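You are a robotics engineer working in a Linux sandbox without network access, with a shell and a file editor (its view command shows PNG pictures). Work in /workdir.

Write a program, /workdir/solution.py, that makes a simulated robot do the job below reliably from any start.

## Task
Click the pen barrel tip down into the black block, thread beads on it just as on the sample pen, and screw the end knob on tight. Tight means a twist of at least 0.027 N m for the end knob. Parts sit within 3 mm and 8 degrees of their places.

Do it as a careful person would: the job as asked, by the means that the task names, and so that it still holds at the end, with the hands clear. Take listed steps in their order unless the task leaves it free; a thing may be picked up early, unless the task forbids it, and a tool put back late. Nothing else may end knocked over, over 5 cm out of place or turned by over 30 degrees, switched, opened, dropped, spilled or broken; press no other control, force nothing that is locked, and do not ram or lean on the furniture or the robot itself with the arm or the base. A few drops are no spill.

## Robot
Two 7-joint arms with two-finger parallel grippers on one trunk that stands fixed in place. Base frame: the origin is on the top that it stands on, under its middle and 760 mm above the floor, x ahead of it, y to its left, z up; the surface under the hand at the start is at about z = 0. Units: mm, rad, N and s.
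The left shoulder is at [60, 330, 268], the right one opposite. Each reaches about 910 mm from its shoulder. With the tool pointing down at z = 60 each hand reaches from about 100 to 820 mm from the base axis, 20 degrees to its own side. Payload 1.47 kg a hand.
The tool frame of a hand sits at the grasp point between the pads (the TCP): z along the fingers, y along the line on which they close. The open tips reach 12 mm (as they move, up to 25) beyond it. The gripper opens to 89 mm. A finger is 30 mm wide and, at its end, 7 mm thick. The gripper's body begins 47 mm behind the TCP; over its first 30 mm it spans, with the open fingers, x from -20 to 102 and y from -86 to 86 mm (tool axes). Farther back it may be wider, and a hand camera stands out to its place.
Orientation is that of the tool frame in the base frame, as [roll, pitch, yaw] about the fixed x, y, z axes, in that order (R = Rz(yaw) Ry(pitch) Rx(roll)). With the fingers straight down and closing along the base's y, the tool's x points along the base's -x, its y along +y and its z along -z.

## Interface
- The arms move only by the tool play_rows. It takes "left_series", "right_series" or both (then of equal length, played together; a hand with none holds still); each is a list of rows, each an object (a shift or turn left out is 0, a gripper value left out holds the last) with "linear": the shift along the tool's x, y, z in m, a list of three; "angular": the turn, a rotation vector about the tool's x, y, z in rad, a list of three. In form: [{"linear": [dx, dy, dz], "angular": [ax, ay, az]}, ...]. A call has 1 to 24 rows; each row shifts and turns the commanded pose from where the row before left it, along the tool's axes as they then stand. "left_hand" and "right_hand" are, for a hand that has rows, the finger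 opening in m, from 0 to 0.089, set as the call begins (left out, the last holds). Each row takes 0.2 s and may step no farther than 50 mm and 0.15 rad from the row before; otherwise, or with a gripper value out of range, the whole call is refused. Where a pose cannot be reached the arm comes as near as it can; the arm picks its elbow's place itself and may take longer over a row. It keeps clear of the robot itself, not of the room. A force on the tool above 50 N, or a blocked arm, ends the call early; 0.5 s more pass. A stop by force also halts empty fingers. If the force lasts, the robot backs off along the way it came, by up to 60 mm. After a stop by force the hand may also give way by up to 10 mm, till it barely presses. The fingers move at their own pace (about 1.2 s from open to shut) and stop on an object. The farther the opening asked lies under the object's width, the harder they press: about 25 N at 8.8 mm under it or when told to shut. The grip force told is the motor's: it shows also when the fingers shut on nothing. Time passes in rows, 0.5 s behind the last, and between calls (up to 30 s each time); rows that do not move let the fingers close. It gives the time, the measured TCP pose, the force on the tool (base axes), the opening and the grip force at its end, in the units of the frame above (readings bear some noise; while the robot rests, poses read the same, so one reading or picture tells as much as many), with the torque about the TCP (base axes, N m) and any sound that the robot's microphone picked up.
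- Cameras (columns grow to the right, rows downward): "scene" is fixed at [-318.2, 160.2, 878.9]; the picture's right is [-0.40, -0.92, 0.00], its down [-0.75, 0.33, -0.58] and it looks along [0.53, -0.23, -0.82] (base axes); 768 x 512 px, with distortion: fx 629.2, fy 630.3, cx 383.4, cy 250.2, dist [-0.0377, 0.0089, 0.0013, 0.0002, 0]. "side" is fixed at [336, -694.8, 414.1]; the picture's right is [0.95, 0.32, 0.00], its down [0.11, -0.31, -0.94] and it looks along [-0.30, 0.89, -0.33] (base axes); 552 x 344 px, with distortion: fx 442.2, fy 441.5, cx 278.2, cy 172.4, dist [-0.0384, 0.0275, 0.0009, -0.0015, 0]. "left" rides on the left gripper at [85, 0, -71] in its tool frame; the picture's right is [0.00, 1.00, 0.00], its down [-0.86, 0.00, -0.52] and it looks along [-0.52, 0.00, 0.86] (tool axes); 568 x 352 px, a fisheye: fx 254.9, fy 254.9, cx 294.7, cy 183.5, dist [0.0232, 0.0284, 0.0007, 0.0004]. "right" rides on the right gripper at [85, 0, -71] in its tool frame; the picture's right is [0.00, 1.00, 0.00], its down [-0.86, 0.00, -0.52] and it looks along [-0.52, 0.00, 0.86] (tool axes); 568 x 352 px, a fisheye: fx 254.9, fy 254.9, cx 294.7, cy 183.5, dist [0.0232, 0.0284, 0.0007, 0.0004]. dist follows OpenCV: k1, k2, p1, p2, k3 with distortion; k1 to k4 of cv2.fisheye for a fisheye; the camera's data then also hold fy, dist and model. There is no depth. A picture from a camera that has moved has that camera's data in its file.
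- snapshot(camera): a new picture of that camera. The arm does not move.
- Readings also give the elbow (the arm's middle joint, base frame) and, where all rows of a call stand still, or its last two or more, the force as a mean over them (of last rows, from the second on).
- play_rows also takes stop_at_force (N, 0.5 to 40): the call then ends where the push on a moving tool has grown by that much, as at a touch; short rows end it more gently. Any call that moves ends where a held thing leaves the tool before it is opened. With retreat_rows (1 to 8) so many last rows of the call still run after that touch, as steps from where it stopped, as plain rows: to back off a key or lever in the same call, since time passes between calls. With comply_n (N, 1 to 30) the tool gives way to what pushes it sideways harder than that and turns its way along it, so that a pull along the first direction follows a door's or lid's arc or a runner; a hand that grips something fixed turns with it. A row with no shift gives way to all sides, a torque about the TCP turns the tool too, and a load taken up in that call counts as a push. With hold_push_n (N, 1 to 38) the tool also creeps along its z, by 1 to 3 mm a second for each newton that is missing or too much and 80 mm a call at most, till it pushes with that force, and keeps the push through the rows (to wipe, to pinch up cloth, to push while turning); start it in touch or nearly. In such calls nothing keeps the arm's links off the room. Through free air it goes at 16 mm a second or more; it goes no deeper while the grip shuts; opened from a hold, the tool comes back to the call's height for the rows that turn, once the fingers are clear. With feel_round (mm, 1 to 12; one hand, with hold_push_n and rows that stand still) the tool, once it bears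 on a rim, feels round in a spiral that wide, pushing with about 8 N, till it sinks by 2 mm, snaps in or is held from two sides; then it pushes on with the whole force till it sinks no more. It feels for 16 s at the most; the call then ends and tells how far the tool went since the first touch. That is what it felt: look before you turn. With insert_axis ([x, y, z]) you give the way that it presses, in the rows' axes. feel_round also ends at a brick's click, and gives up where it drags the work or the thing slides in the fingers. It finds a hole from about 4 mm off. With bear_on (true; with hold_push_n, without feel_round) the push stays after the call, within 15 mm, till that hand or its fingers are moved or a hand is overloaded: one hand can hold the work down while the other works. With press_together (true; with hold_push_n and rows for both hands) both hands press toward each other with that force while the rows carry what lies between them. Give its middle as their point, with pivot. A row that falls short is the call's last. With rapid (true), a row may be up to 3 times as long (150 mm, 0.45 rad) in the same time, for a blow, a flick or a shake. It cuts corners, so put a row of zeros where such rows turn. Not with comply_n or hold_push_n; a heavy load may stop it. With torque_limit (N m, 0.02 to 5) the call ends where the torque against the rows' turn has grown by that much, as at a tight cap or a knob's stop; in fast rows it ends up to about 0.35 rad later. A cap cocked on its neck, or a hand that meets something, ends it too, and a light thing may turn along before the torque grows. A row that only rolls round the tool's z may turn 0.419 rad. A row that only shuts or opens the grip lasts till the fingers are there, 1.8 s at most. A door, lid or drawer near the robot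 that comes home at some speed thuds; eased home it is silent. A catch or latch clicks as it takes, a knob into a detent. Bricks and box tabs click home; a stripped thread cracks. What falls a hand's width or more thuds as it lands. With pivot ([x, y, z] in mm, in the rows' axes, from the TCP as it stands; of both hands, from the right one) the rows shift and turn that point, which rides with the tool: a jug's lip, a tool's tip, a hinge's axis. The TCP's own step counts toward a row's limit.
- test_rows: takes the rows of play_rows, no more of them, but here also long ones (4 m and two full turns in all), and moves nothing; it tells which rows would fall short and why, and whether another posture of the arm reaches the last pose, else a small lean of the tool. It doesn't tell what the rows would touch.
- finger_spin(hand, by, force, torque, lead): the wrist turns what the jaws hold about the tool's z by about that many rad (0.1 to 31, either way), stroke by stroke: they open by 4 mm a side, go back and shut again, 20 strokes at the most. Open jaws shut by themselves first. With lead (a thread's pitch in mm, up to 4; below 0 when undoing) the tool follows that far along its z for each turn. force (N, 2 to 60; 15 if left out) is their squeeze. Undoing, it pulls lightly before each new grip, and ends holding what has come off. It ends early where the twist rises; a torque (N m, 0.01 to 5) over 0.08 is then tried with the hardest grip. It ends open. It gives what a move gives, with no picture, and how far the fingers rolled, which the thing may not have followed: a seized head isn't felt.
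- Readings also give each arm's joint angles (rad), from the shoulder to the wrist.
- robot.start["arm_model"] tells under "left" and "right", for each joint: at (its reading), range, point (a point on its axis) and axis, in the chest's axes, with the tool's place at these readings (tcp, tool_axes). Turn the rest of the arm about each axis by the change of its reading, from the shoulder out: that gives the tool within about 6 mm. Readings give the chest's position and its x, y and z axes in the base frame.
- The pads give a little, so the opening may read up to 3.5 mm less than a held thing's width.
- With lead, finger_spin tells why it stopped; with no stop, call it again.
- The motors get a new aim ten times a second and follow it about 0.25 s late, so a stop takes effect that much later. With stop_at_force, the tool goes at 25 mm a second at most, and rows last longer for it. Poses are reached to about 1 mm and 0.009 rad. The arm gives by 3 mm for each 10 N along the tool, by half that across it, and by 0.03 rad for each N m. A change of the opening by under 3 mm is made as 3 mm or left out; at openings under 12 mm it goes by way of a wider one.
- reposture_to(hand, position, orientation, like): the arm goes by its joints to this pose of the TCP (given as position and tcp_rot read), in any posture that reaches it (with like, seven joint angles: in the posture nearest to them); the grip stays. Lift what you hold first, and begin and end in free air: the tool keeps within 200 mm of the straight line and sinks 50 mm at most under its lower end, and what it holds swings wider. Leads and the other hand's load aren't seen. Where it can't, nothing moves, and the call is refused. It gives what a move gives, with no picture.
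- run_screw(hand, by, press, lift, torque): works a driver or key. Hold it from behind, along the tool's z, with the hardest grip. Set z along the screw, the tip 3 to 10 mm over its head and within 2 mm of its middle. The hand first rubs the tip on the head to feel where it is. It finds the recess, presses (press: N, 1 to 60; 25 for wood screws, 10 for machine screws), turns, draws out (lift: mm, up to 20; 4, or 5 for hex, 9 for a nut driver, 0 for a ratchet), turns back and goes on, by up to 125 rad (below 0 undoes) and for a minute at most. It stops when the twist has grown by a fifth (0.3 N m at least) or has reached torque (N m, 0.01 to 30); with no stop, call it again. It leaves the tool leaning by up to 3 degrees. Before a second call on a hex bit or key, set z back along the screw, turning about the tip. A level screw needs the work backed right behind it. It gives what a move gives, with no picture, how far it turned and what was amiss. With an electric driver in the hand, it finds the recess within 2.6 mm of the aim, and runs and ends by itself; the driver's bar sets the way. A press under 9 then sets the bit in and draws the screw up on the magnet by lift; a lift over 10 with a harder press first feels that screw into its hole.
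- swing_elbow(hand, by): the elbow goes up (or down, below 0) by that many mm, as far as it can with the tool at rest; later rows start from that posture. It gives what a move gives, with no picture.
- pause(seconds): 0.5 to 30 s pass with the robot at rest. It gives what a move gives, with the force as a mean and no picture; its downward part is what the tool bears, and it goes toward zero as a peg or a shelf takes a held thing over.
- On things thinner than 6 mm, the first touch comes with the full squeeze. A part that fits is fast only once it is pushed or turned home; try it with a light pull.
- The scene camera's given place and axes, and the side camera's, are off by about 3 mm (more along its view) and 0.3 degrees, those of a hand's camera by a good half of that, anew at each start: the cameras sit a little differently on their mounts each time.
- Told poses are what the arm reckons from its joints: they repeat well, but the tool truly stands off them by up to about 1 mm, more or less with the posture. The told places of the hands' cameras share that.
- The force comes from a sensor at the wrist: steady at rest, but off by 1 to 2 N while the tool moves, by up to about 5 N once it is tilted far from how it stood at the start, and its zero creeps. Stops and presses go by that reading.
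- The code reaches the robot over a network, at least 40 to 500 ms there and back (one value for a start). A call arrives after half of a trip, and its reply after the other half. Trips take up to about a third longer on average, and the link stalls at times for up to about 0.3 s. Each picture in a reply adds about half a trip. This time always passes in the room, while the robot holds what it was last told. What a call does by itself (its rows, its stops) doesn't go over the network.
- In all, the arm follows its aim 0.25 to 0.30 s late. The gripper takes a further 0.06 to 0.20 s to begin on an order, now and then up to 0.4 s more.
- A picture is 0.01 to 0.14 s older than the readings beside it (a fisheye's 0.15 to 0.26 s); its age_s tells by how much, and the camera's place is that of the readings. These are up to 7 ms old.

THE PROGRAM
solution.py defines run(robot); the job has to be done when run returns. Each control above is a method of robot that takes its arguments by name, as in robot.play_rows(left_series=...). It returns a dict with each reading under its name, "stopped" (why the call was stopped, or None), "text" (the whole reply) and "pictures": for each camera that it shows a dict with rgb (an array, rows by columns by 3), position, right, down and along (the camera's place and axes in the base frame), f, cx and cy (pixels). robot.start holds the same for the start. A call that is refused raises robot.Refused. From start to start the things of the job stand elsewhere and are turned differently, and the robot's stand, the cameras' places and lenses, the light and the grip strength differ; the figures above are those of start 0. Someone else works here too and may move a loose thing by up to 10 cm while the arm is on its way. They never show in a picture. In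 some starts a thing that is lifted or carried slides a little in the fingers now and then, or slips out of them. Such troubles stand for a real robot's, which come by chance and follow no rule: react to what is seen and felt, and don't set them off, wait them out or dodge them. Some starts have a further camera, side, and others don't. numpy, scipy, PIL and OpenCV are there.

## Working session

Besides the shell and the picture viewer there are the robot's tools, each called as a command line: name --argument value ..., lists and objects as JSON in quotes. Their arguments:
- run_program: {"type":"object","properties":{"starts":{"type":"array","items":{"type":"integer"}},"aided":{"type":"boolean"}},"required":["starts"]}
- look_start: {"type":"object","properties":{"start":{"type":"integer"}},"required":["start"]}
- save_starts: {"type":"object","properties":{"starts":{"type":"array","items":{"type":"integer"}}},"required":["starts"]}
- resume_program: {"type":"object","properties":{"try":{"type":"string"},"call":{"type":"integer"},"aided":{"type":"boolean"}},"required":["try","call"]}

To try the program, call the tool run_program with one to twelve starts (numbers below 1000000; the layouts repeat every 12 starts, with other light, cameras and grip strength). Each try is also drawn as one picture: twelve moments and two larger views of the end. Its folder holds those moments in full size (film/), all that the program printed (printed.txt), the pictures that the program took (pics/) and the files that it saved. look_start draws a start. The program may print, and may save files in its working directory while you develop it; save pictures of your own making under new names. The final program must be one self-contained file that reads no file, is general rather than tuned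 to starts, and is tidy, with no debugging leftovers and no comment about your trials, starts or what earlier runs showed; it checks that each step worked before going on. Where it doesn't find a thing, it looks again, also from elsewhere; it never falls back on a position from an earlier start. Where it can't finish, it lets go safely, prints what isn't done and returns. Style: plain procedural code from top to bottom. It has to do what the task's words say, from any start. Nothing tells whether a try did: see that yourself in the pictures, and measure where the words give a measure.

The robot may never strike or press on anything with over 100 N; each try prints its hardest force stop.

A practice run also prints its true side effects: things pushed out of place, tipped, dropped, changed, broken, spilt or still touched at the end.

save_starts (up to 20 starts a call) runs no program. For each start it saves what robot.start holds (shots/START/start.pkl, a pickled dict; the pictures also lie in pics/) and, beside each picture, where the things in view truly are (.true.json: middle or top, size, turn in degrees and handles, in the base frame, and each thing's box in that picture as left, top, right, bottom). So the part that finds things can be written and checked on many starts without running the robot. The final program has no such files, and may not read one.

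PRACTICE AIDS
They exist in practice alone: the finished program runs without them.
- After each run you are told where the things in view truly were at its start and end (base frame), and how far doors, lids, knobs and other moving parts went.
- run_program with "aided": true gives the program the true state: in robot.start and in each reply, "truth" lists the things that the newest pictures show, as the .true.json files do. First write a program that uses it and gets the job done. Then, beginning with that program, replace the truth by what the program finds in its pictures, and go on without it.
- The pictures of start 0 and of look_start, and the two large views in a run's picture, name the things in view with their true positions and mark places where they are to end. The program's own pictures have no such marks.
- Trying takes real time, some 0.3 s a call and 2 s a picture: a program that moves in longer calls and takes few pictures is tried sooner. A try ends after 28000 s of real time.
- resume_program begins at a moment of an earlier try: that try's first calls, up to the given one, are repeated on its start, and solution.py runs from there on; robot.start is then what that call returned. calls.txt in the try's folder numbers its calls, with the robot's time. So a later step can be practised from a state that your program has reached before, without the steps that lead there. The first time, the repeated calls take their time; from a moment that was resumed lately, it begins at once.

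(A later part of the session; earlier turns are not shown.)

run_program --starts '[102,103,104,105,106,107,108,109,110,111]' --aided true

```text
start 102: the program ran to its end; ended at 594 s after 324 calls; force stops 0; side effects: none; picture: runs/023_start102/film.png
truly, at the start (base frame, mm): steel pen block middle [108.0, 11.0, 24.0], turned -89.0 degrees; round bead middle [55.0, 155.0, 12.0], turned -101.0 degrees; spacer bead middle [29.0, 245.0, 9.0], turned -101.0 degrees; round bead middle [105.0, 187.0, 12.0], turned -101.0 degrees; spacer bead middle [4.0, 122.0, 9.0], turned -101.0 degrees; round bead middle [71.0, 237.0, 12.0], turned -101.0 degrees; spacer bead middle [97.0, 146.0, 9.0], turned -101.0 degrees; round bead middle [21.0, 204.0, 12.0], turned -101.0 degrees; spacer bead middle [47.0, 113.0, 9.0], turned -101.0 degrees; round bead middle [89.0, 105.0, 12.0], turned -101.0 degrees; pen barrel middle [142.0, -113.0, 20.0], turned 155.0 degrees; end knob middle [63.0, 196.0, 13.0], turned -101.0 degrees; beaded pen middle [481.0, 70.0, 13.0], turned -108.0 degrees; gem painting kit middle [417.0, 11.0, 10.0], turned -90.0 degrees; satin pouch middle [461.0, 30.0, 2.0], turned -90.0 degrees; mesh gift bag middle [499.0, 43.0, 1.0], turned -90.0 degrees
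truly, at the end (base frame, mm): steel pen block middle [108.0, 11.0, 24.0], turned -89.0 degrees; round bead middle [108.0, 11.0, 103.0], turned -95.0 degrees; spacer bead middle [29.0, 248.0, 9.0], turned -102.0 degrees; round bead middle [108.0, 12.0, 114.0], turned -167.0 degrees; spacer bead middle [107.0, 11.0, 123.0], turned 68.0 degrees; round bead middle [108.0, 11.0, 131.0], turned -52.0 degrees; spacer bead middle [108.0, 11.0, 139.0], turned 63.0 degrees; round bead middle [107.0, 11.0, 147.0], turned 83.0 degrees; spacer bead middle [45.0, 116.0, 9.0], turned -102.0 degrees; round bead middle [107.0, 11.0, 158.0], turned 106.0 degrees; pen barrel middle [108.0, 11.0, 96.0], turned 119.0 degrees; end knob middle [108.0, 11.0, 183.0], turned -92.0 degrees; sample pen middle [202.0, 140.0, 100.0], turned -90.0 degrees; pen rest middle [112.0, -99.0, 9.0], turned -115.0 degrees; rubber stamp middle [480.0, 550.0, 39.0], turned -80.0 degrees; sample stand middle [203.0, 140.0, 24.0], turned -90.0 degrees
truly, parts that move: flamingo pencil pouch flap turns from 0 (shut) to 40 (open) degrees: -0 at the start, -0 to -0 on the way, -0 at the end; flamingo pencil pouch zip slider slides from 0 (shut) to 209 (open) mm: 0 at the start, 0 to 0 on the way, 0 at the end; badge press lever turns from -80 (shut) to 6 (open) degrees: -80 at the start, -80 to -80 on the way, -80 at the end; mesh zip pouch zip slider slides from 0 (shut) to 181 (open) mm: 0 at the start, 0 to 0 on the way, 0 at the end; mesh zip pouch flap turns from 0 (shut) to 40 (open) degrees: -0 at the start, -0 to -0 on the way, -0 at the end; postal scale tare button slides from 0 (shut) to 2 (open) mm: -0 at the start, -0 to -0 on the way, -0 at the end

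start 103: the program ran to its end; ended at 610 s after 375 calls; force stops 0; side effects: none; picture: runs/023_start103/film.png
truly, at the start (base frame, mm): steel pen block middle [166.0, 9.0, 24.0], turned -105.0 degrees; round bead middle [19.0, 138.0, 12.0], turned -82.0 degrees; spacer bead middle [-35.0, 215.0, 9.0], turned -82.0 degrees; round bead middle [56.0, 185.0, 12.0], turned -82.0 degrees; spacer bead middle [-18.0, 91.0, 9.0], turned -82.0 degrees; round bead middle [7.0, 221.0, 12.0], turned -82.0 degrees; spacer bead middle [61.0, 144.0, 9.0], turned -82.0 degrees; round bead middle [-30.0, 174.0, 12.0], turned -82.0 degrees; spacer bead middle [24.0, 96.0, 9.0], turned -82.0 degrees; round bead middle [67.0, 102.0, 12.0], turned -82.0 degrees; pen barrel middle [43.0, -113.0, 20.0], turned 160.0 degrees; end knob middle [13.0, 180.0, 13.0], turned -82.0 degrees; rubber stamp middle [480.0, 550.0, 39.0], turned -80.0 degrees; order card middle [270.0, 610.0, 0.0], turned -86.0 degrees; ink pad middle [460.0, 680.0, 8.0], turned -90.0 degrees; beaded pen middle [481.0, 70.0, 13.0], turned -108.0 degrees
truly, at the end (base frame, mm): steel pen block middle [166.0, 9.0, 24.0], turned -105.0 degrees; round bead middle [165.0, 8.0, 103.0], turned -72.0 degrees; spacer bead middle [165.0, 9.0, 112.0], turned -65.0 degrees; round bead middle [166.0, 9.0, 120.0], turned 113.0 degrees; spacer bead middle [166.0, 9.0, 128.0], turned 168.0 degrees; round bead middle [166.0, 9.0, 136.0], turned -40.0 degrees; spacer bead middle [165.0, 9.0, 144.0], turned -33.0 degrees; round bead middle [165.0, 9.0, 153.0], turned 111.0 degrees; spacer bead middle [235.0, -13.0, 3.0], turned 174.0 degrees; round bead middle [165.0, 9.0, 164.0], turned -134.0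 degrees; pen barrel middle [166.0, 9.0, 96.0], turned 180.0 degrees; end knob middle [166.0, 9.0, 183.0], turned 4.0 degrees; sample pen middle [202.0, 140.0, 100.0], turned -90.0 degrees; sample stand middle [203.0, 140.0, 24.0], turned -90.0 degrees; rubber stamp middle [480.0, 550.0, 39.0], turned -80.0 degrees; flamingo pencil pouch flap middle [340.0, 72.0, 13.0], turned to -0.0 degrees (shut 0.0, open 40.0)
truly, parts that move: flamingo pencil pouch flap turns from 0 (shut) to 40 (open) degrees: -0 at the start, -0 to -0 on the way, -0 at the end; flamingo pencil pouch zip slider slides from 0 (shut) to 209 (open) mm: 0 at the start, 0 to 0 on the way, 0 at the end; badge press lever turns from -80 (shut) to 6 (open) degrees: -80 at the start, -80 to -80 on the way, -80 at the end; mesh zip pouch zip slider slides from 0 (shut) to 181 (open) mm: 0 at the start, 0 to 0 on the way, 0 at the end; mesh zip pouch flap turns from 0 (shut) to 40 (open) degrees: -0 at the start, -0 to -0 on the way, -0 at the end

start 104: the program ran to its end; ended at 550 s after 366 calls; force stops 0; side effects: none; picture: runs/023_start104/film.png
truly, at the start (base frame, mm): steel pen block middle [139.0, 5.0, 24.0], turned -119.0 degrees; round bead middle [34.0, 138.0, 12.0], turned -86.0 degrees; spacer bead middle [-15.0, 218.0, 9.0], turned -86.0 degrees; round bead middle [74.0, 183.0, 12.0], turned -86.0 degrees; spacer bead middle [-5.0, 93.0, 9.0], turned -86.0 degrees; round bead middle [28.0, 222.0, 12.0], turned -86.0 degrees; spacer bead middle [77.0, 141.0, 9.0], turned -86.0 degrees; round bead middle [-12.0, 177.0, 12.0], turned -86.0 degrees; spacer bead middle [37.0, 96.0, 9.0], turned -86.0 degrees; round bead middle [80.0, 100.0, 12.0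], turned -86.0 degrees; pen barrel middle [40.0, -93.0, 20.0], turned -176.0 degrees; end knob middle [31.0, 180.0, 13.0], turned -86.0 degrees; sample pen middle [202.0, 140.0, 100.0], turned -90.0 degrees; flamingo pencil pouch flap middle [340.0, 72.0, 13.0], turned to -0.0 degrees (shut 0.0, open 40.0); flamingo pencil pouch zip slider middle [396.0, 169.0, 25.0], slid to 0.0 (shut 0.0, open 209.0); flamingo pencil pouch middle [335.0, 69.0, 10.0], turned -90.0 degrees
truly, at the end (base frame, mm): steel pen block middle [139.0, 5.0, 24.0], turned -119.0 degrees; round bead middle [139.0, 5.0, 103.0], turned -48.0 degrees; spacer bead middle [139.0, 6.0, 112.0], turned 14.0 degrees; round bead middle [139.0, 5.0, 120.0], turned -26.0 degrees; spacer bead middle [139.0, 5.0, 128.0], turned -178.0 degrees; round bead middle [139.0, 6.0, 136.0], turned -28.0 degrees; spacer bead middle [139.0, 5.0, 144.0], turned -44.0 degrees; round bead middle [139.0, 6.0, 152.0], turned 13.0 degrees; spacer bead middle [139.0, 5.0, 161.0], turned -129.0 degrees; round bead middle [139.0, 5.0, 169.0], turned 145.0 degrees; pen barrel middle [139.0, 5.0, 96.0], turned 167.0 degrees; end knob middle [139.0, 5.0, 183.0], turned 127.0 degrees; sample pen middle [202.0, 140.0, 100.0], turned -90.0 degrees; sample stand middle [203.0, 140.0, 24.0], turned -90.0 degrees; rubber stamp middle [480.0, 550.0, 39.0], turned -80.0 degrees; pen rest middle [8.0, -95.0, 9.0], turned -86.0 degrees
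truly, parts that move: flamingo pencil pouch flap turns from 0 (shut) to 40 (open) degrees: -0 at the start, -0 to -0 on the way, -0 at the end; flamingo pencil pouch zip slider slides from 0 (shut) to 209 (open) mm: 0 at the start, 0 to 0 on the way, 0 at the end; stapler arm turns from 0 (shut) to 9 (open) degrees: -0 at the start, -0 to -0 on the way, -0 at the end; mesh zip pouch zip slider slides from 0 (shut) to 181 (open) mm: 0 at the start, 0 to 0 on the way, 0 at the end; mesh zip pouch flap turns from 0 (shut) to 40 (open) degrees: -0 at the start, -0 to -0 on the way, -0 at the end

start 105: the program ran to its end; ended at 618 s after 382 calls; force stops 0; side effects: none; picture: runs/023_start105/film.png
truly, at the start (base frame, mm): steel pen block middle [168.0, -3.0, 24.0], turned -99.0 degrees; round bead middle [61.0, 136.0, 12.0], turned -76.0 degrees; spacer bead middle [-1.0, 207.0, 9.0], turned -76.0 degrees; round bead middle [92.0, 187.0, 12.0], turned -76.0 degrees; spacer bead middle [29.0, 85.0, 9.0], turned -76.0 degrees; round bead middle [40.0, 218.0, 12.0], turned -76.0 degrees; spacer bead middle [103.0, 147.0, 9.0], turned -76.0 degrees; round bead middle [9.0, 167.0, 12.0], turned -76.0 degrees; spacer bead middle [71.0, 96.0, 9.0], turned -76.0 degrees; round bead middle [113.0, 106.0, 12.0], turned -76.0 degrees; pen barrel middle [129.0, -106.0, 20.0], turned 177.0 degrees; end knob middle [51.0, 177.0, 13.0], turned -76.0 degrees; rubber stamp middle [480.0, 550.0, 39.0], turned -80.0 degrees; beaded pen middle [481.0, 70.0, 13.0], turned -108.0 degrees; gem painting kit middle [417.0, 11.0, 10.0], turned -90.0 degrees; satin pouch middle [461.0, 30.0, 2.0], turned -90.0 degrees
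truly, at the end (base frame, mm): steel pen block middle [168.0, -3.0, 24.0], turned -99.0 degrees; round bead middle [168.0, -3.0, 103.0], turned -54.0 degrees; spacer bead middle [168.0, -3.0, 112.0], turned -108.0 degrees; round bead middle [168.0, -3.0, 120.0], turned -38.0 degrees; spacer bead middle [167.0, -3.0, 128.0], turned -177.0 degrees; round bead middle [168.0, -3.0, 136.0], turned -47.0 degrees; spacer bead middle [167.0, -3.0, 144.0], turned 115.0 degrees; round bead middle [167.0, -3.0, 152.0], turned -64.0 degrees; spacer bead middle [167.0, -3.0, 161.0], turned -42.0 degrees; round bead middle [167.0, -3.0, 169.0], turned -66.0 degrees; pen barrel middle [168.0, -3.0, 96.0], turned -173.0 degrees; end knob middle [168.0, -3.0, 183.0], turned -19.0 degrees; sample pen middle [202.0, 140.0, 100.0], turned -90.0 degrees; sample stand middle [203.0, 140.0, 24.0], turned -90.0 degrees; rubber stamp middle [480.0, 550.0, 39.0], turned -80.0 degrees; pen rest middle [96.0, -104.0, 9.0], turned -93.0 degrees
truly, parts that move: flamingo pencil pouch flap turns from 0 (shut) to 40 (open) degrees: -0 at the start, -0 to -0 on the way, -0 at the end; flamingo pencil pouch zip slider slides from 0 (shut) to 209 (open) mm: 0 at the start, 0 to 0 on the way, 0 at the end; badge press lever turns from -80 (shut) to 6 (open) degrees: -80 at the start, -80 to -80 on the way, -80 at the end; mesh zip pouch zip slider slides from 0 (shut) to 181 (open) mm: 0 at the start, 0 to 0 on the way, 0 at the end; mesh zip pouch flap turns from 0 (shut) to 40 (open) degrees: -0 at the start, -0 to -0 on the way, -0 at the end

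start 106: the program ran to its end; ended at 690 s after 367 calls; force stops 0; side effects: none; picture: runs/023_start106/film.png
truly, at the start (base frame, mm): steel pen block middle [143.0, -21.0, 24.0], turned -102.0 degrees; round bead middle [36.0, 138.0, 12.0], turned -78.0 degrees; spacer bead middle [-23.0, 212.0, 9.0], turned -78.0 degrees; round bead middle [70.0, 188.0, 12.0], turned -78.0 degrees; spacer bead middle [3.0, 88.0, 9.0], turned -78.0 degrees; round bead middle [19.0, 220.0, 12.0], turned -78.0 degrees; spacer bead middle [79.0, 147.0, 9.0], turned -78.0 degrees; round bead middle [-14.0, 171.0, 12.0], turned -78.0 degrees; spacer bead middle [45.0, 97.0, 9.0], turned -78.0 degrees; round bead middle [87.0, 106.0, 12.0], turned -78.0 degrees; pen barrel middle [111.0, -119.0, 20.0], turned -162.0 degrees; end knob middle [28.0, 179.0, 13.0], turned -78.0 degrees; sample pen middle [202.0, 140.0, 100.0], turned -90.0 degrees; flamingo pencil pouch flap middle [340.0, 72.0, 13.0], turned to -0.0 degrees (shut 0.0, open 40.0); gem painting kit middle [417.0, 11.0, 10.0], turned -90.0 degrees; beaded pen middle [481.0, 70.0, 13.0], turned -108.0 degrees
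truly, at the end (base frame, mm): steel pen block middle [143.0, -21.0, 24.0], turned -102.0 degrees; round bead middle [142.0, -21.0, 103.0], turned -22.0 degrees; spacer bead middle [143.0, -21.0, 112.0], turned 151.0 degrees; round bead middle [143.0, -21.0, 120.0], turned -26.0 degrees; spacer bead middle [142.0, -21.0, 128.0], turned -164.0 degrees; round bead middle [143.0, -21.0, 136.0], turned -48.0 degrees; spacer bead middle [143.0, -21.0, 144.0], turned -35.0 degrees; round bead middle [143.0, -21.0, 152.0], turned 9.0 degrees; spacer bead middle [142.0, -21.0, 161.0], turned -124.0 degrees; round bead middle [143.0, -22.0, 169.0], turned -36.0 degrees; pen barrel middle [143.0, -21.0, 96.0], turned -176.0 degrees; end knob middle [143.0, -21.0, 183.0], turned -91.0 degrees; sample pen middle [202.0, 140.0, 100.0], turned -90.0 degrees; rubber stamp middle [480.0, 550.0, 39.0], turned -80.0 degrees; pen rest middle [81.0, -129.0, 9.0], turned -72.0 degrees; sample stand middle [203.0, 140.0, 24.0], turned -90.0 degrees
truly, parts that move: flamingo pencil pouch flap turns from 0 (shut) to 40 (open) degrees: -0 at the start, -0 to -0 on the way, -0 at the end; flamingo pencil pouch zip slider slides from 0 (shut) to 209 (open) mm: 0 at the start, 0 to 0 on the way, 0 at the end; badge press lever turns from -80 (shut) to 6 (open) degrees: -80 at the start, -80 to -80 on the way, -80 at the end; mesh zip pouch zip slider slides from 0 (shut) to 181 (open) mm: 0 at the start, 0 to 0 on the way, 0 at the end; mesh zip pouch flap turns from 0 (shut) to 40 (open) degrees: -0 at the start, -0 to -0 on the way, -0 at the end

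start 107: the program ran to its end; ended at 114 s after 69 calls; force stops 0; side effects: none; picture: runs/023_start107/film.png
truly, at the start (base frame, mm): steel pen block middle [163.0, 11.0, 24.0], turned -101.0 degrees; round bead middle [35.0, 149.0, 12.0], turned -83.0 degrees; spacer bead middle [-18.0, 227.0, 9.0], turned -83.0 degrees; round bead middle [73.0, 196.0, 12.0], turned -83.0 degrees; spacer bead middle [-3.0, 102.0, 9.0], turned -83.0 degrees; round bead middle [25.0, 232.0, 12.0], turned -83.0 degrees; spacer bead middle [78.0, 154.0, 9.0], turned -83.0 degrees; round bead middle [-13.0, 186.0, 12.0], turned -83.0 degrees; spacer bead middle [40.0, 107.0, 9.0], turned -83.0 degrees; round bead middle [83.0, 112.0, 12.0], turned -83.0 degrees; pen barrel middle [54.0, -120.0, 20.0], turned -174.0 degrees; end knob middle [30.0, 191.0, 13.0], turned -83.0 degrees; sample pen middle [202.0, 140.0, 100.0], turned -90.0 degrees; flamingo pencil pouch flap middle [340.0, 72.0, 13.0], turned to -0.0 degrees (shut 0.0, open 40.0); gem painting kit middle [417.0, 11.0, 10.0], turned -90.0 degrees; flamingo pencil pouch zip slider middle [396.0, 169.0, 25.0], slid to 0.0 (shut 0.0, open 209.0)
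truly, at the end (base frame, mm): steel pen block middle [163.0, 11.0, 24.0], turned -101.0 degrees; round bead middle [35.0, 149.0, 12.0], turned -83.0 degrees; spacer bead middle [-18.0, 227.0, 9.0], turned -83.0 degrees; round bead middle [73.0, 196.0, 12.0], turned -83.0 degrees; spacer bead middle [-3.0, 102.0, 9.0], turned -83.0 degrees; round bead middle [25.0, 232.0, 12.0], turned -83.0 degrees; spacer bead middle [78.0, 154.0, 9.0], turned -83.0 degrees; round bead middle [-13.0, 186.0, 12.0], turned -83.0 degrees; spacer bead middle [40.0, 107.0, 9.0], turned -83.0 degrees; round bead middle [83.0, 112.0, 12.0], turned -83.0 degrees; pen barrel middle [163.0, 12.0, 115.0], turned -148.0 degrees; end knob middle [30.0, 191.0, 13.0], turned -83.0 degrees; rubber stamp middle [480.0, 550.0, 39.0], turned -80.0 degrees; ink pad middle [460.0, 680.0, 8.0], turned -90.0 degrees; filled resin mould middle [505.0, -450.0, 7.0], turned -90.0 degrees; badge blank middle [640.0, 590.0, 3.0], turned -90.0 degrees
truly, parts that move: flamingo pencil pouch flap turns from 0 (shut) to 40 (open) degrees: -0 at the start, -0 to -0 on the way, -0 at the end; flamingo pencil pouch zip slider slides from 0 (shut) to 209 (open) mm: 0 at the start, 0 to 0 on the way, 0 at the end; badge press lever turns from -80 (shut) to 6 (open) degrees: -80 at the start, -80 to -80 on the way, -80 at the end; mesh zip pouch zip slider slides from 0 (shut) to 181 (open) mm: 0 at the start, 0 to 0 on the way, 0 at the end; mesh zip pouch flap turns from 0 (shut) to 40 (open) degrees: -0 at the start, -0 to -0 on the way, -0 at the end

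start 108: the program ran to its end; ended at 510 s after 339 calls; force stops 0; side effects: none; picture: runs/023_start108/film.png
truly, at the start (base frame, mm): steel pen block middle [164.0, 2.0, 24.0], turned -104.0 degrees; round bead middle [79.0, 159.0, 12.0], turned -94.0 degrees; spacer bead middle [42.0, 246.0, 9.0], turned -94.0 degrees; round bead middle [125.0, 198.0, 12.0], turned -94.0 degrees; spacer bead middle [33.0, 121.0, 9.0], turned -94.0 degrees; round bead middle [85.0, 243.0, 12.0], turned -94.0 degrees; spacer bead middle [122.0, 156.0, 9.0], turned -94.0 degrees; round bead middle [39.0, 204.0, 12.0], turned -94.0 degrees; spacer bead middle [76.0, 117.0, 9.0], turned -94.0 degrees; round bead middle [118.0, 114.0, 12.0], turned -94.0 degrees; pen barrel middle [93.0, -114.0, 20.0], turned -144.0 degrees; end knob middle [82.0, 201.0, 13.0], turned -94.0 degrees; rubber stamp middle [480.0, 550.0, 39.0], turned -80.0 degrees; sample pen middle [202.0, 140.0, 100.0], turned -90.0 degrees; order card middle [270.0, 610.0, 0.0], turned -86.0 degrees; ink pad middle [460.0, 680.0, 8.0], turned -90.0 degrees
truly, at the end (base frame, mm): steel pen block middle [164.0, 2.0, 24.0], turned -104.0 degrees; round bead middle [163.0, 2.0, 103.0], turned -106.0 degrees; spacer bead middle [42.0, 246.0, 9.0], turned -94.0 degrees; round bead middle [164.0, 2.0, 114.0], turned -166.0 degrees; spacer bead middle [163.0, 2.0, 122.0], turned -144.0 degrees; round bead middle [163.0, 2.0, 131.0], turned -78.0 degrees; spacer bead middle [163.0, 2.0, 139.0], turned -147.0 degrees; round bead middle [163.0, 2.0, 147.0], turned -37.0 degrees; spacer bead middle [163.0, 2.0, 155.0], turned 24.0 degrees; round bead middle [163.0, 2.0, 164.0], turned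 -125.0 degrees; pen barrel middle [164.0, 2.0, 96.0], turned 141.0 degrees; end knob middle [164.0, 2.0, 183.0], turned -104.0 degrees; sample pen middle [202.0, 140.0, 100.0], turned -90.0 degrees; sample stand middle [203.0, 140.0, 24.0], turned -90.0 degrees; rubber stamp middle [480.0, 550.0, 39.0], turned -80.0 degrees; pen rest middle [67.0, -133.0, 9.0], turned -54.0 degrees
truly, parts that move: flamingo pencil pouch flap turns from 0 (shut) to 40 (open) degrees: -0 at the start, -0 to -0 on the way, -0 at the end; badge press lever turns from -80 (shut) to 6 (open) degrees: -80 at the start, -80 to -80 on the way, -80 at the end; mesh zip pouch zip slider slides from 0 (shut) to 181 (open) mm: 0 at the start, 0 to 0 on the way, 0 at the end; mesh zip pouch flap turns from 0 (shut) to 40 (open) degrees: -0 at the start, -0 to -0 on the way, -0 at the end; flamingo pencil pouch zip slider slides from 0 (shut) to 209 (open) mm: 0 at the start, 0 to 0 on the way, 0 at the end

start 109: the program ran to its end; ended at 506 s after 354 calls; force stops 0; side effects: none; picture: runs/023_start109/film.png
truly, at the start (base frame, mm): steel pen block middle [103.0, 18.0, 24.0], turned -94.0 degrees; round bead middle [85.0, 149.0, 12.0], turned -87.0 degrees; spacer bead middle [39.0, 231.0, 9.0], turned -87.0 degrees; round bead middle [126.0, 193.0, 12.0], turned -87.0 degrees; spacer bead middle [44.0, 105.0, 9.0], turned -87.0 degrees; round bead middle [82.0, 233.0, 12.0], turned -87.0 degrees; spacer bead middle [128.0, 151.0, 9.0], turned -87.0 degrees; round bead middle [40.0, 189.0, 12.0], turned -87.0 degrees; spacer bead middle [87.0, 107.0, 9.0], turned -87.0 degrees; round bead middle [130.0, 109.0, 12.0], turned -87.0 degrees; pen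 barrel middle [90.0, -115.0, 20.0], turned 179.0 degrees; end knob middle [83.0, 191.0, 13.0], turned -87.0 degrees; rubber stamp middle [480.0, 550.0, 39.0], turned -80.0 degrees; sample pen middle [202.0, 140.0, 100.0], turned -90.0 degrees; flamingo pencil pouch flap middle [340.0, 72.0, 13.0], turned to -0.0 degrees (shut 0.0, open 40.0); gem painting kit middle [417.0, 11.0, 10.0], turned -90.0 degrees
truly, at the end (base frame, mm): steel pen block middle [103.0, 18.0, 24.0], turned -94.0 degrees; round bead middle [103.0, 16.0, 103.0], turned -40.0 degrees; spacer bead middle [104.0, 16.0, 112.0], turned 26.0 degrees; round bead middle [103.0, 16.0, 120.0], turned -125.0 degrees; spacer bead middle [103.0, 16.0, 128.0], turned 165.0 degrees; round bead middle [103.0, 16.0, 136.0], turned 20.0 degrees; spacer bead middle [161.0, 97.0, 3.0], turned 116.0 degrees; round bead middle [103.0, 16.0, 147.0], turned -26.0 degrees; spacer bead middle [104.0, 16.0, 155.0], turned 141.0 degrees; round bead middle [104.0, 15.0, 164.0], turned -70.0 degrees; pen barrel middle [104.0, 17.0, 96.0], turned 146.0 degrees; end knob middle [104.0, 15.0, 185.0], turned -142.0 degrees; sample pen middle [202.0, 140.0, 100.0], turned -90.0 degrees; rubber stamp middle [480.0, 550.0, 39.0], turned -80.0 degrees; sample stand middle [203.0, 140.0, 24.0], turned -90.0 degrees; pen rest middle [58.0, -115.0, 9.0], turned -91.0 degrees
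truly, parts that move: flamingo pencil pouch flap turns from 0 (shut) to 40 (open) degrees: -0 at the start, -0 to -0 on the way, -0 at the end; flamingo pencil pouch zip slider slides from 0 (shut) to 209 (open) mm: 0 at the start, 0 to 0 on the way, 0 at the end; badge press lever turns from -80 (shut) to 6 (open) degrees: -80 at the start, -80 to -80 on the way, -80 at the end; mesh zip pouch zip slider slides from 0 (shut) to 181 (open) mm: 0 at the start, 0 to 0 on the way, 0 at the end; mesh zip pouch flap turns from 0 (shut) to 40 (open) degrees: -0 at the start, -0 to -0 on the way, -0 at the end

start 110: the program ran to its end; ended at 621 s after 360 calls; force stops 0; side effects: none; picture: runs/023_start110/film.png
truly, at the start (base frame, mm): steel pen block middle [90.0, -77.0, 24.0], turned -90.0 degrees; round bead middle [22.0, 130.0, 12.0], turned -95.0 degrees; spacer bead middle [-13.0, 218.0, 9.0], turned -95.0 degrees; round bead middle [69.0, 168.0, 12.0], turned -95.0 degrees; spacer bead middle [-24.0, 92.0, 9.0], turned -95.0 degrees; round bead middle [30.0, 214.0, 12.0], turned -95.0 degrees; spacer bead middle [65.0, 126.0, 9.0], turned -95.0 degrees; round bead middle [-17.0, 176.0, 12.0], turned -95.0 degrees; spacer bead middle [19.0, 88.0, 9.0], turned -95.0 degrees; round bead middle [61.0, 84.0, 12.0], turned -95.0 degrees; pen barrel middle [79.0, -187.0, 20.0], turned -160.0 degrees; end knob middle [26.0, 172.0, 13.0], turned -95.0 degrees; rubber stamp middle [430.0, 500.0, 39.0], turned -80.0 degrees; beaded pen middle [431.0, 20.0, 13.0], turned -108.0 degrees; rainbow slider bag middle [500.0, 0.0, 7.0], turned -90.0 degrees; mesh gift bag middle [449.0, -7.0, 1.0], turned -90.0 degrees
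truly, at the end (base frame, mm): steel pen block middle [90.0, -77.0, 24.0], turned -90.0 degrees; round bead middle [90.0, -77.0, 103.0], turned 80.0 degrees; spacer bead middle [90.0, -77.0, 112.0], turned 32.0 degrees; round bead middle [90.0, -77.0, 120.0], turned 12.0 degrees; spacer bead middle [90.0, -78.0, 128.0], turned 136.0 degrees; round bead middle [90.0, -78.0, 136.0], turned -23.0 degrees; spacer bead middle [90.0, -77.0, 144.0], turned -102.0 degrees; round bead middle [90.0, -77.0, 152.0], turned 4.0 degrees; spacer bead middle [90.0, -77.0, 161.0], turned -161.0 degrees; round bead middle [90.0, -78.0, 169.0], turned 138.0 degrees; pen barrel middle [90.0, -77.0, 96.0], turned 136.0 degrees; end knob middle [90.0, -77.0, 183.0], turned -110.0 degrees; sample pen middle [152.0, 90.0, 100.0], turned -90.0 degrees; pen rest middle [48.0, -198.0, 9.0], turned -70.0 degrees; badge press lever middle [772.0, 630.0, 250.0], turned to -80.0 degrees (shut -80.0, open 6.0); sample stand middle [153.0, 90.0, 24.0], turned -90.0 degrees
truly, parts that move: badge press lever turns from -80 (shut) to 6 (open) degrees: -80 at the start, -80 to -80 on the way, -80 at the end; flamingo pencil pouch flap turns from 0 (shut) to 40 (open) degrees: -0 at the start, -0 to -0 on the way, -0 at the end; flamingo pencil pouch zip slider slides from 0 (shut) to 209 (open) mm: 0 at the start, 0 to 0 on the way, 0 at the end; stapler arm turns from 0 (shut) to 9 (open) degrees: -0 at the start, -0 to -0 on the way, -0 at the end; mesh zip pouch zip slider slides from 0 (shut) to 181 (open) mm: 0 at the start, 0 to 0 on the way, 0 at the end; mesh zip pouch flap turns from 0 (shut) to 40 (open) degrees: -0 at the start, -0 to -0 on the way, -0 at the end; postal scale tare button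 slides from 0 (shut) to 2 (open) mm: -0 at the start, -0 to -0 on the way, -0 at the end

start 111: the program ran to its end; ended at 580 s after 370 calls; force stops 0; side effects: none; picture: runs/023_start111/film.png
truly, at the start (base frame, mm): steel pen block middle [103.0, -61.0, 24.0], turned -74.0 degrees; round bead middle [19.0, 135.0, 12.0], turned -91.0 degrees; spacer bead middle [-23.0, 219.0, 9.0], turned -91.0 degrees; round bead middle [63.0, 176.0, 12.0], turned -91.0 degrees; spacer bead middle [-25.0, 93.0, 9.0], turned -91.0 degrees; round bead middle [20.0, 219.0, 12.0], turned -91.0 degrees; spacer bead middle [62.0, 134.0, 9.0], turned -91.0 degrees; round bead middle [-23.0, 177.0, 12.0], turned -91.0 degrees; spacer bead middle [18.0, 93.0, 9.0], turned -91.0 degrees; round bead middle [61.0, 92.0, 12.0], turned -91.0 degrees; pen barrel middle [-39.0, -155.0, 20.0], turned 147.0 degrees; end knob middle [20.0, 177.0, 13.0], turned -91.0 degrees; rubber stamp middle [430.0, 500.0, 39.0], turned -80.0 degrees; rainbow slider bag middle [500.0, 0.0, 7.0], turned -90.0 degrees; beaded pen middle [431.0, 20.0, 13.0], turned -108.0 degrees; blossom lanyard middle [484.0, 65.0, 6.0], turned -90.0 degrees
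truly, at the end (base frame, mm): steel pen block middle [103.0, -61.0, 24.0], turned -74.0 degrees; round bead middle [103.0, -61.0, 103.0], turned -140.0 degrees; spacer bead middle [102.0, -61.0, 112.0], turned 148.0 degrees; round bead middle [102.0, -61.0, 120.0], turned -33.0 degrees; spacer bead middle [103.0, -61.0, 128.0], turned 123.0 degrees; round bead middle [103.0, -61.0, 136.0], turned -66.0 degrees; spacer bead middle [102.0, -61.0, 144.0], turned 38.0 degrees; round bead middle [102.0, -61.0, 152.0], turned -52.0 degrees; spacer bead middle [102.0, -61.0, 161.0], turned 150.0 degrees; round bead middle [102.0, -61.0, 169.0], turned 98.0 degrees; pen barrel middle [103.0, -61.0, 96.0], turned 120.0 degrees; end knob middle [103.0, -61.0, 183.0], turned -145.0 degrees; sample pen middle [152.0, 90.0, 100.0], turned -90.0 degrees; sample stand middle [153.0, 90.0, 24.0], turned -90.0 degrees; badge press lever middle [772.0, 630.0, 250.0], turned to -80.0 degrees (shut -80.0, open 6.0); ink pad middle [410.0, 630.0, 8.0], turned -90.0 degrees
truly, parts that move: flamingo pencil pouch flap turns from 0 (shut) to 40 (open) degrees: -0 at the start, -0 to -0 on the way, -0 at the end; badge press lever turns from -80 (shut) to 6 (open) degrees: -80 at the start, -80 to -80 on the way, -80 at the end; flamingo pencil pouch zip slider slides from 0 (shut) to 209 (open) mm: 0 at the start, 0 to 0 on the way, 0 at the end; mesh zip pouch zip slider slides from 0 (shut) to 181 (open) mm: 0 at the start, 0 to 0 on the way, 0 at the end; mesh zip pouch flap turns from 0 (shut) to 40 (open) degrees: -0 at the start, -0 to -0 on the way, -0 at the end; badge press die slide slides from 0 (shut) to 85 (open) mm: 85 at the start, 85 to 85 on the way, 85 at the end
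```

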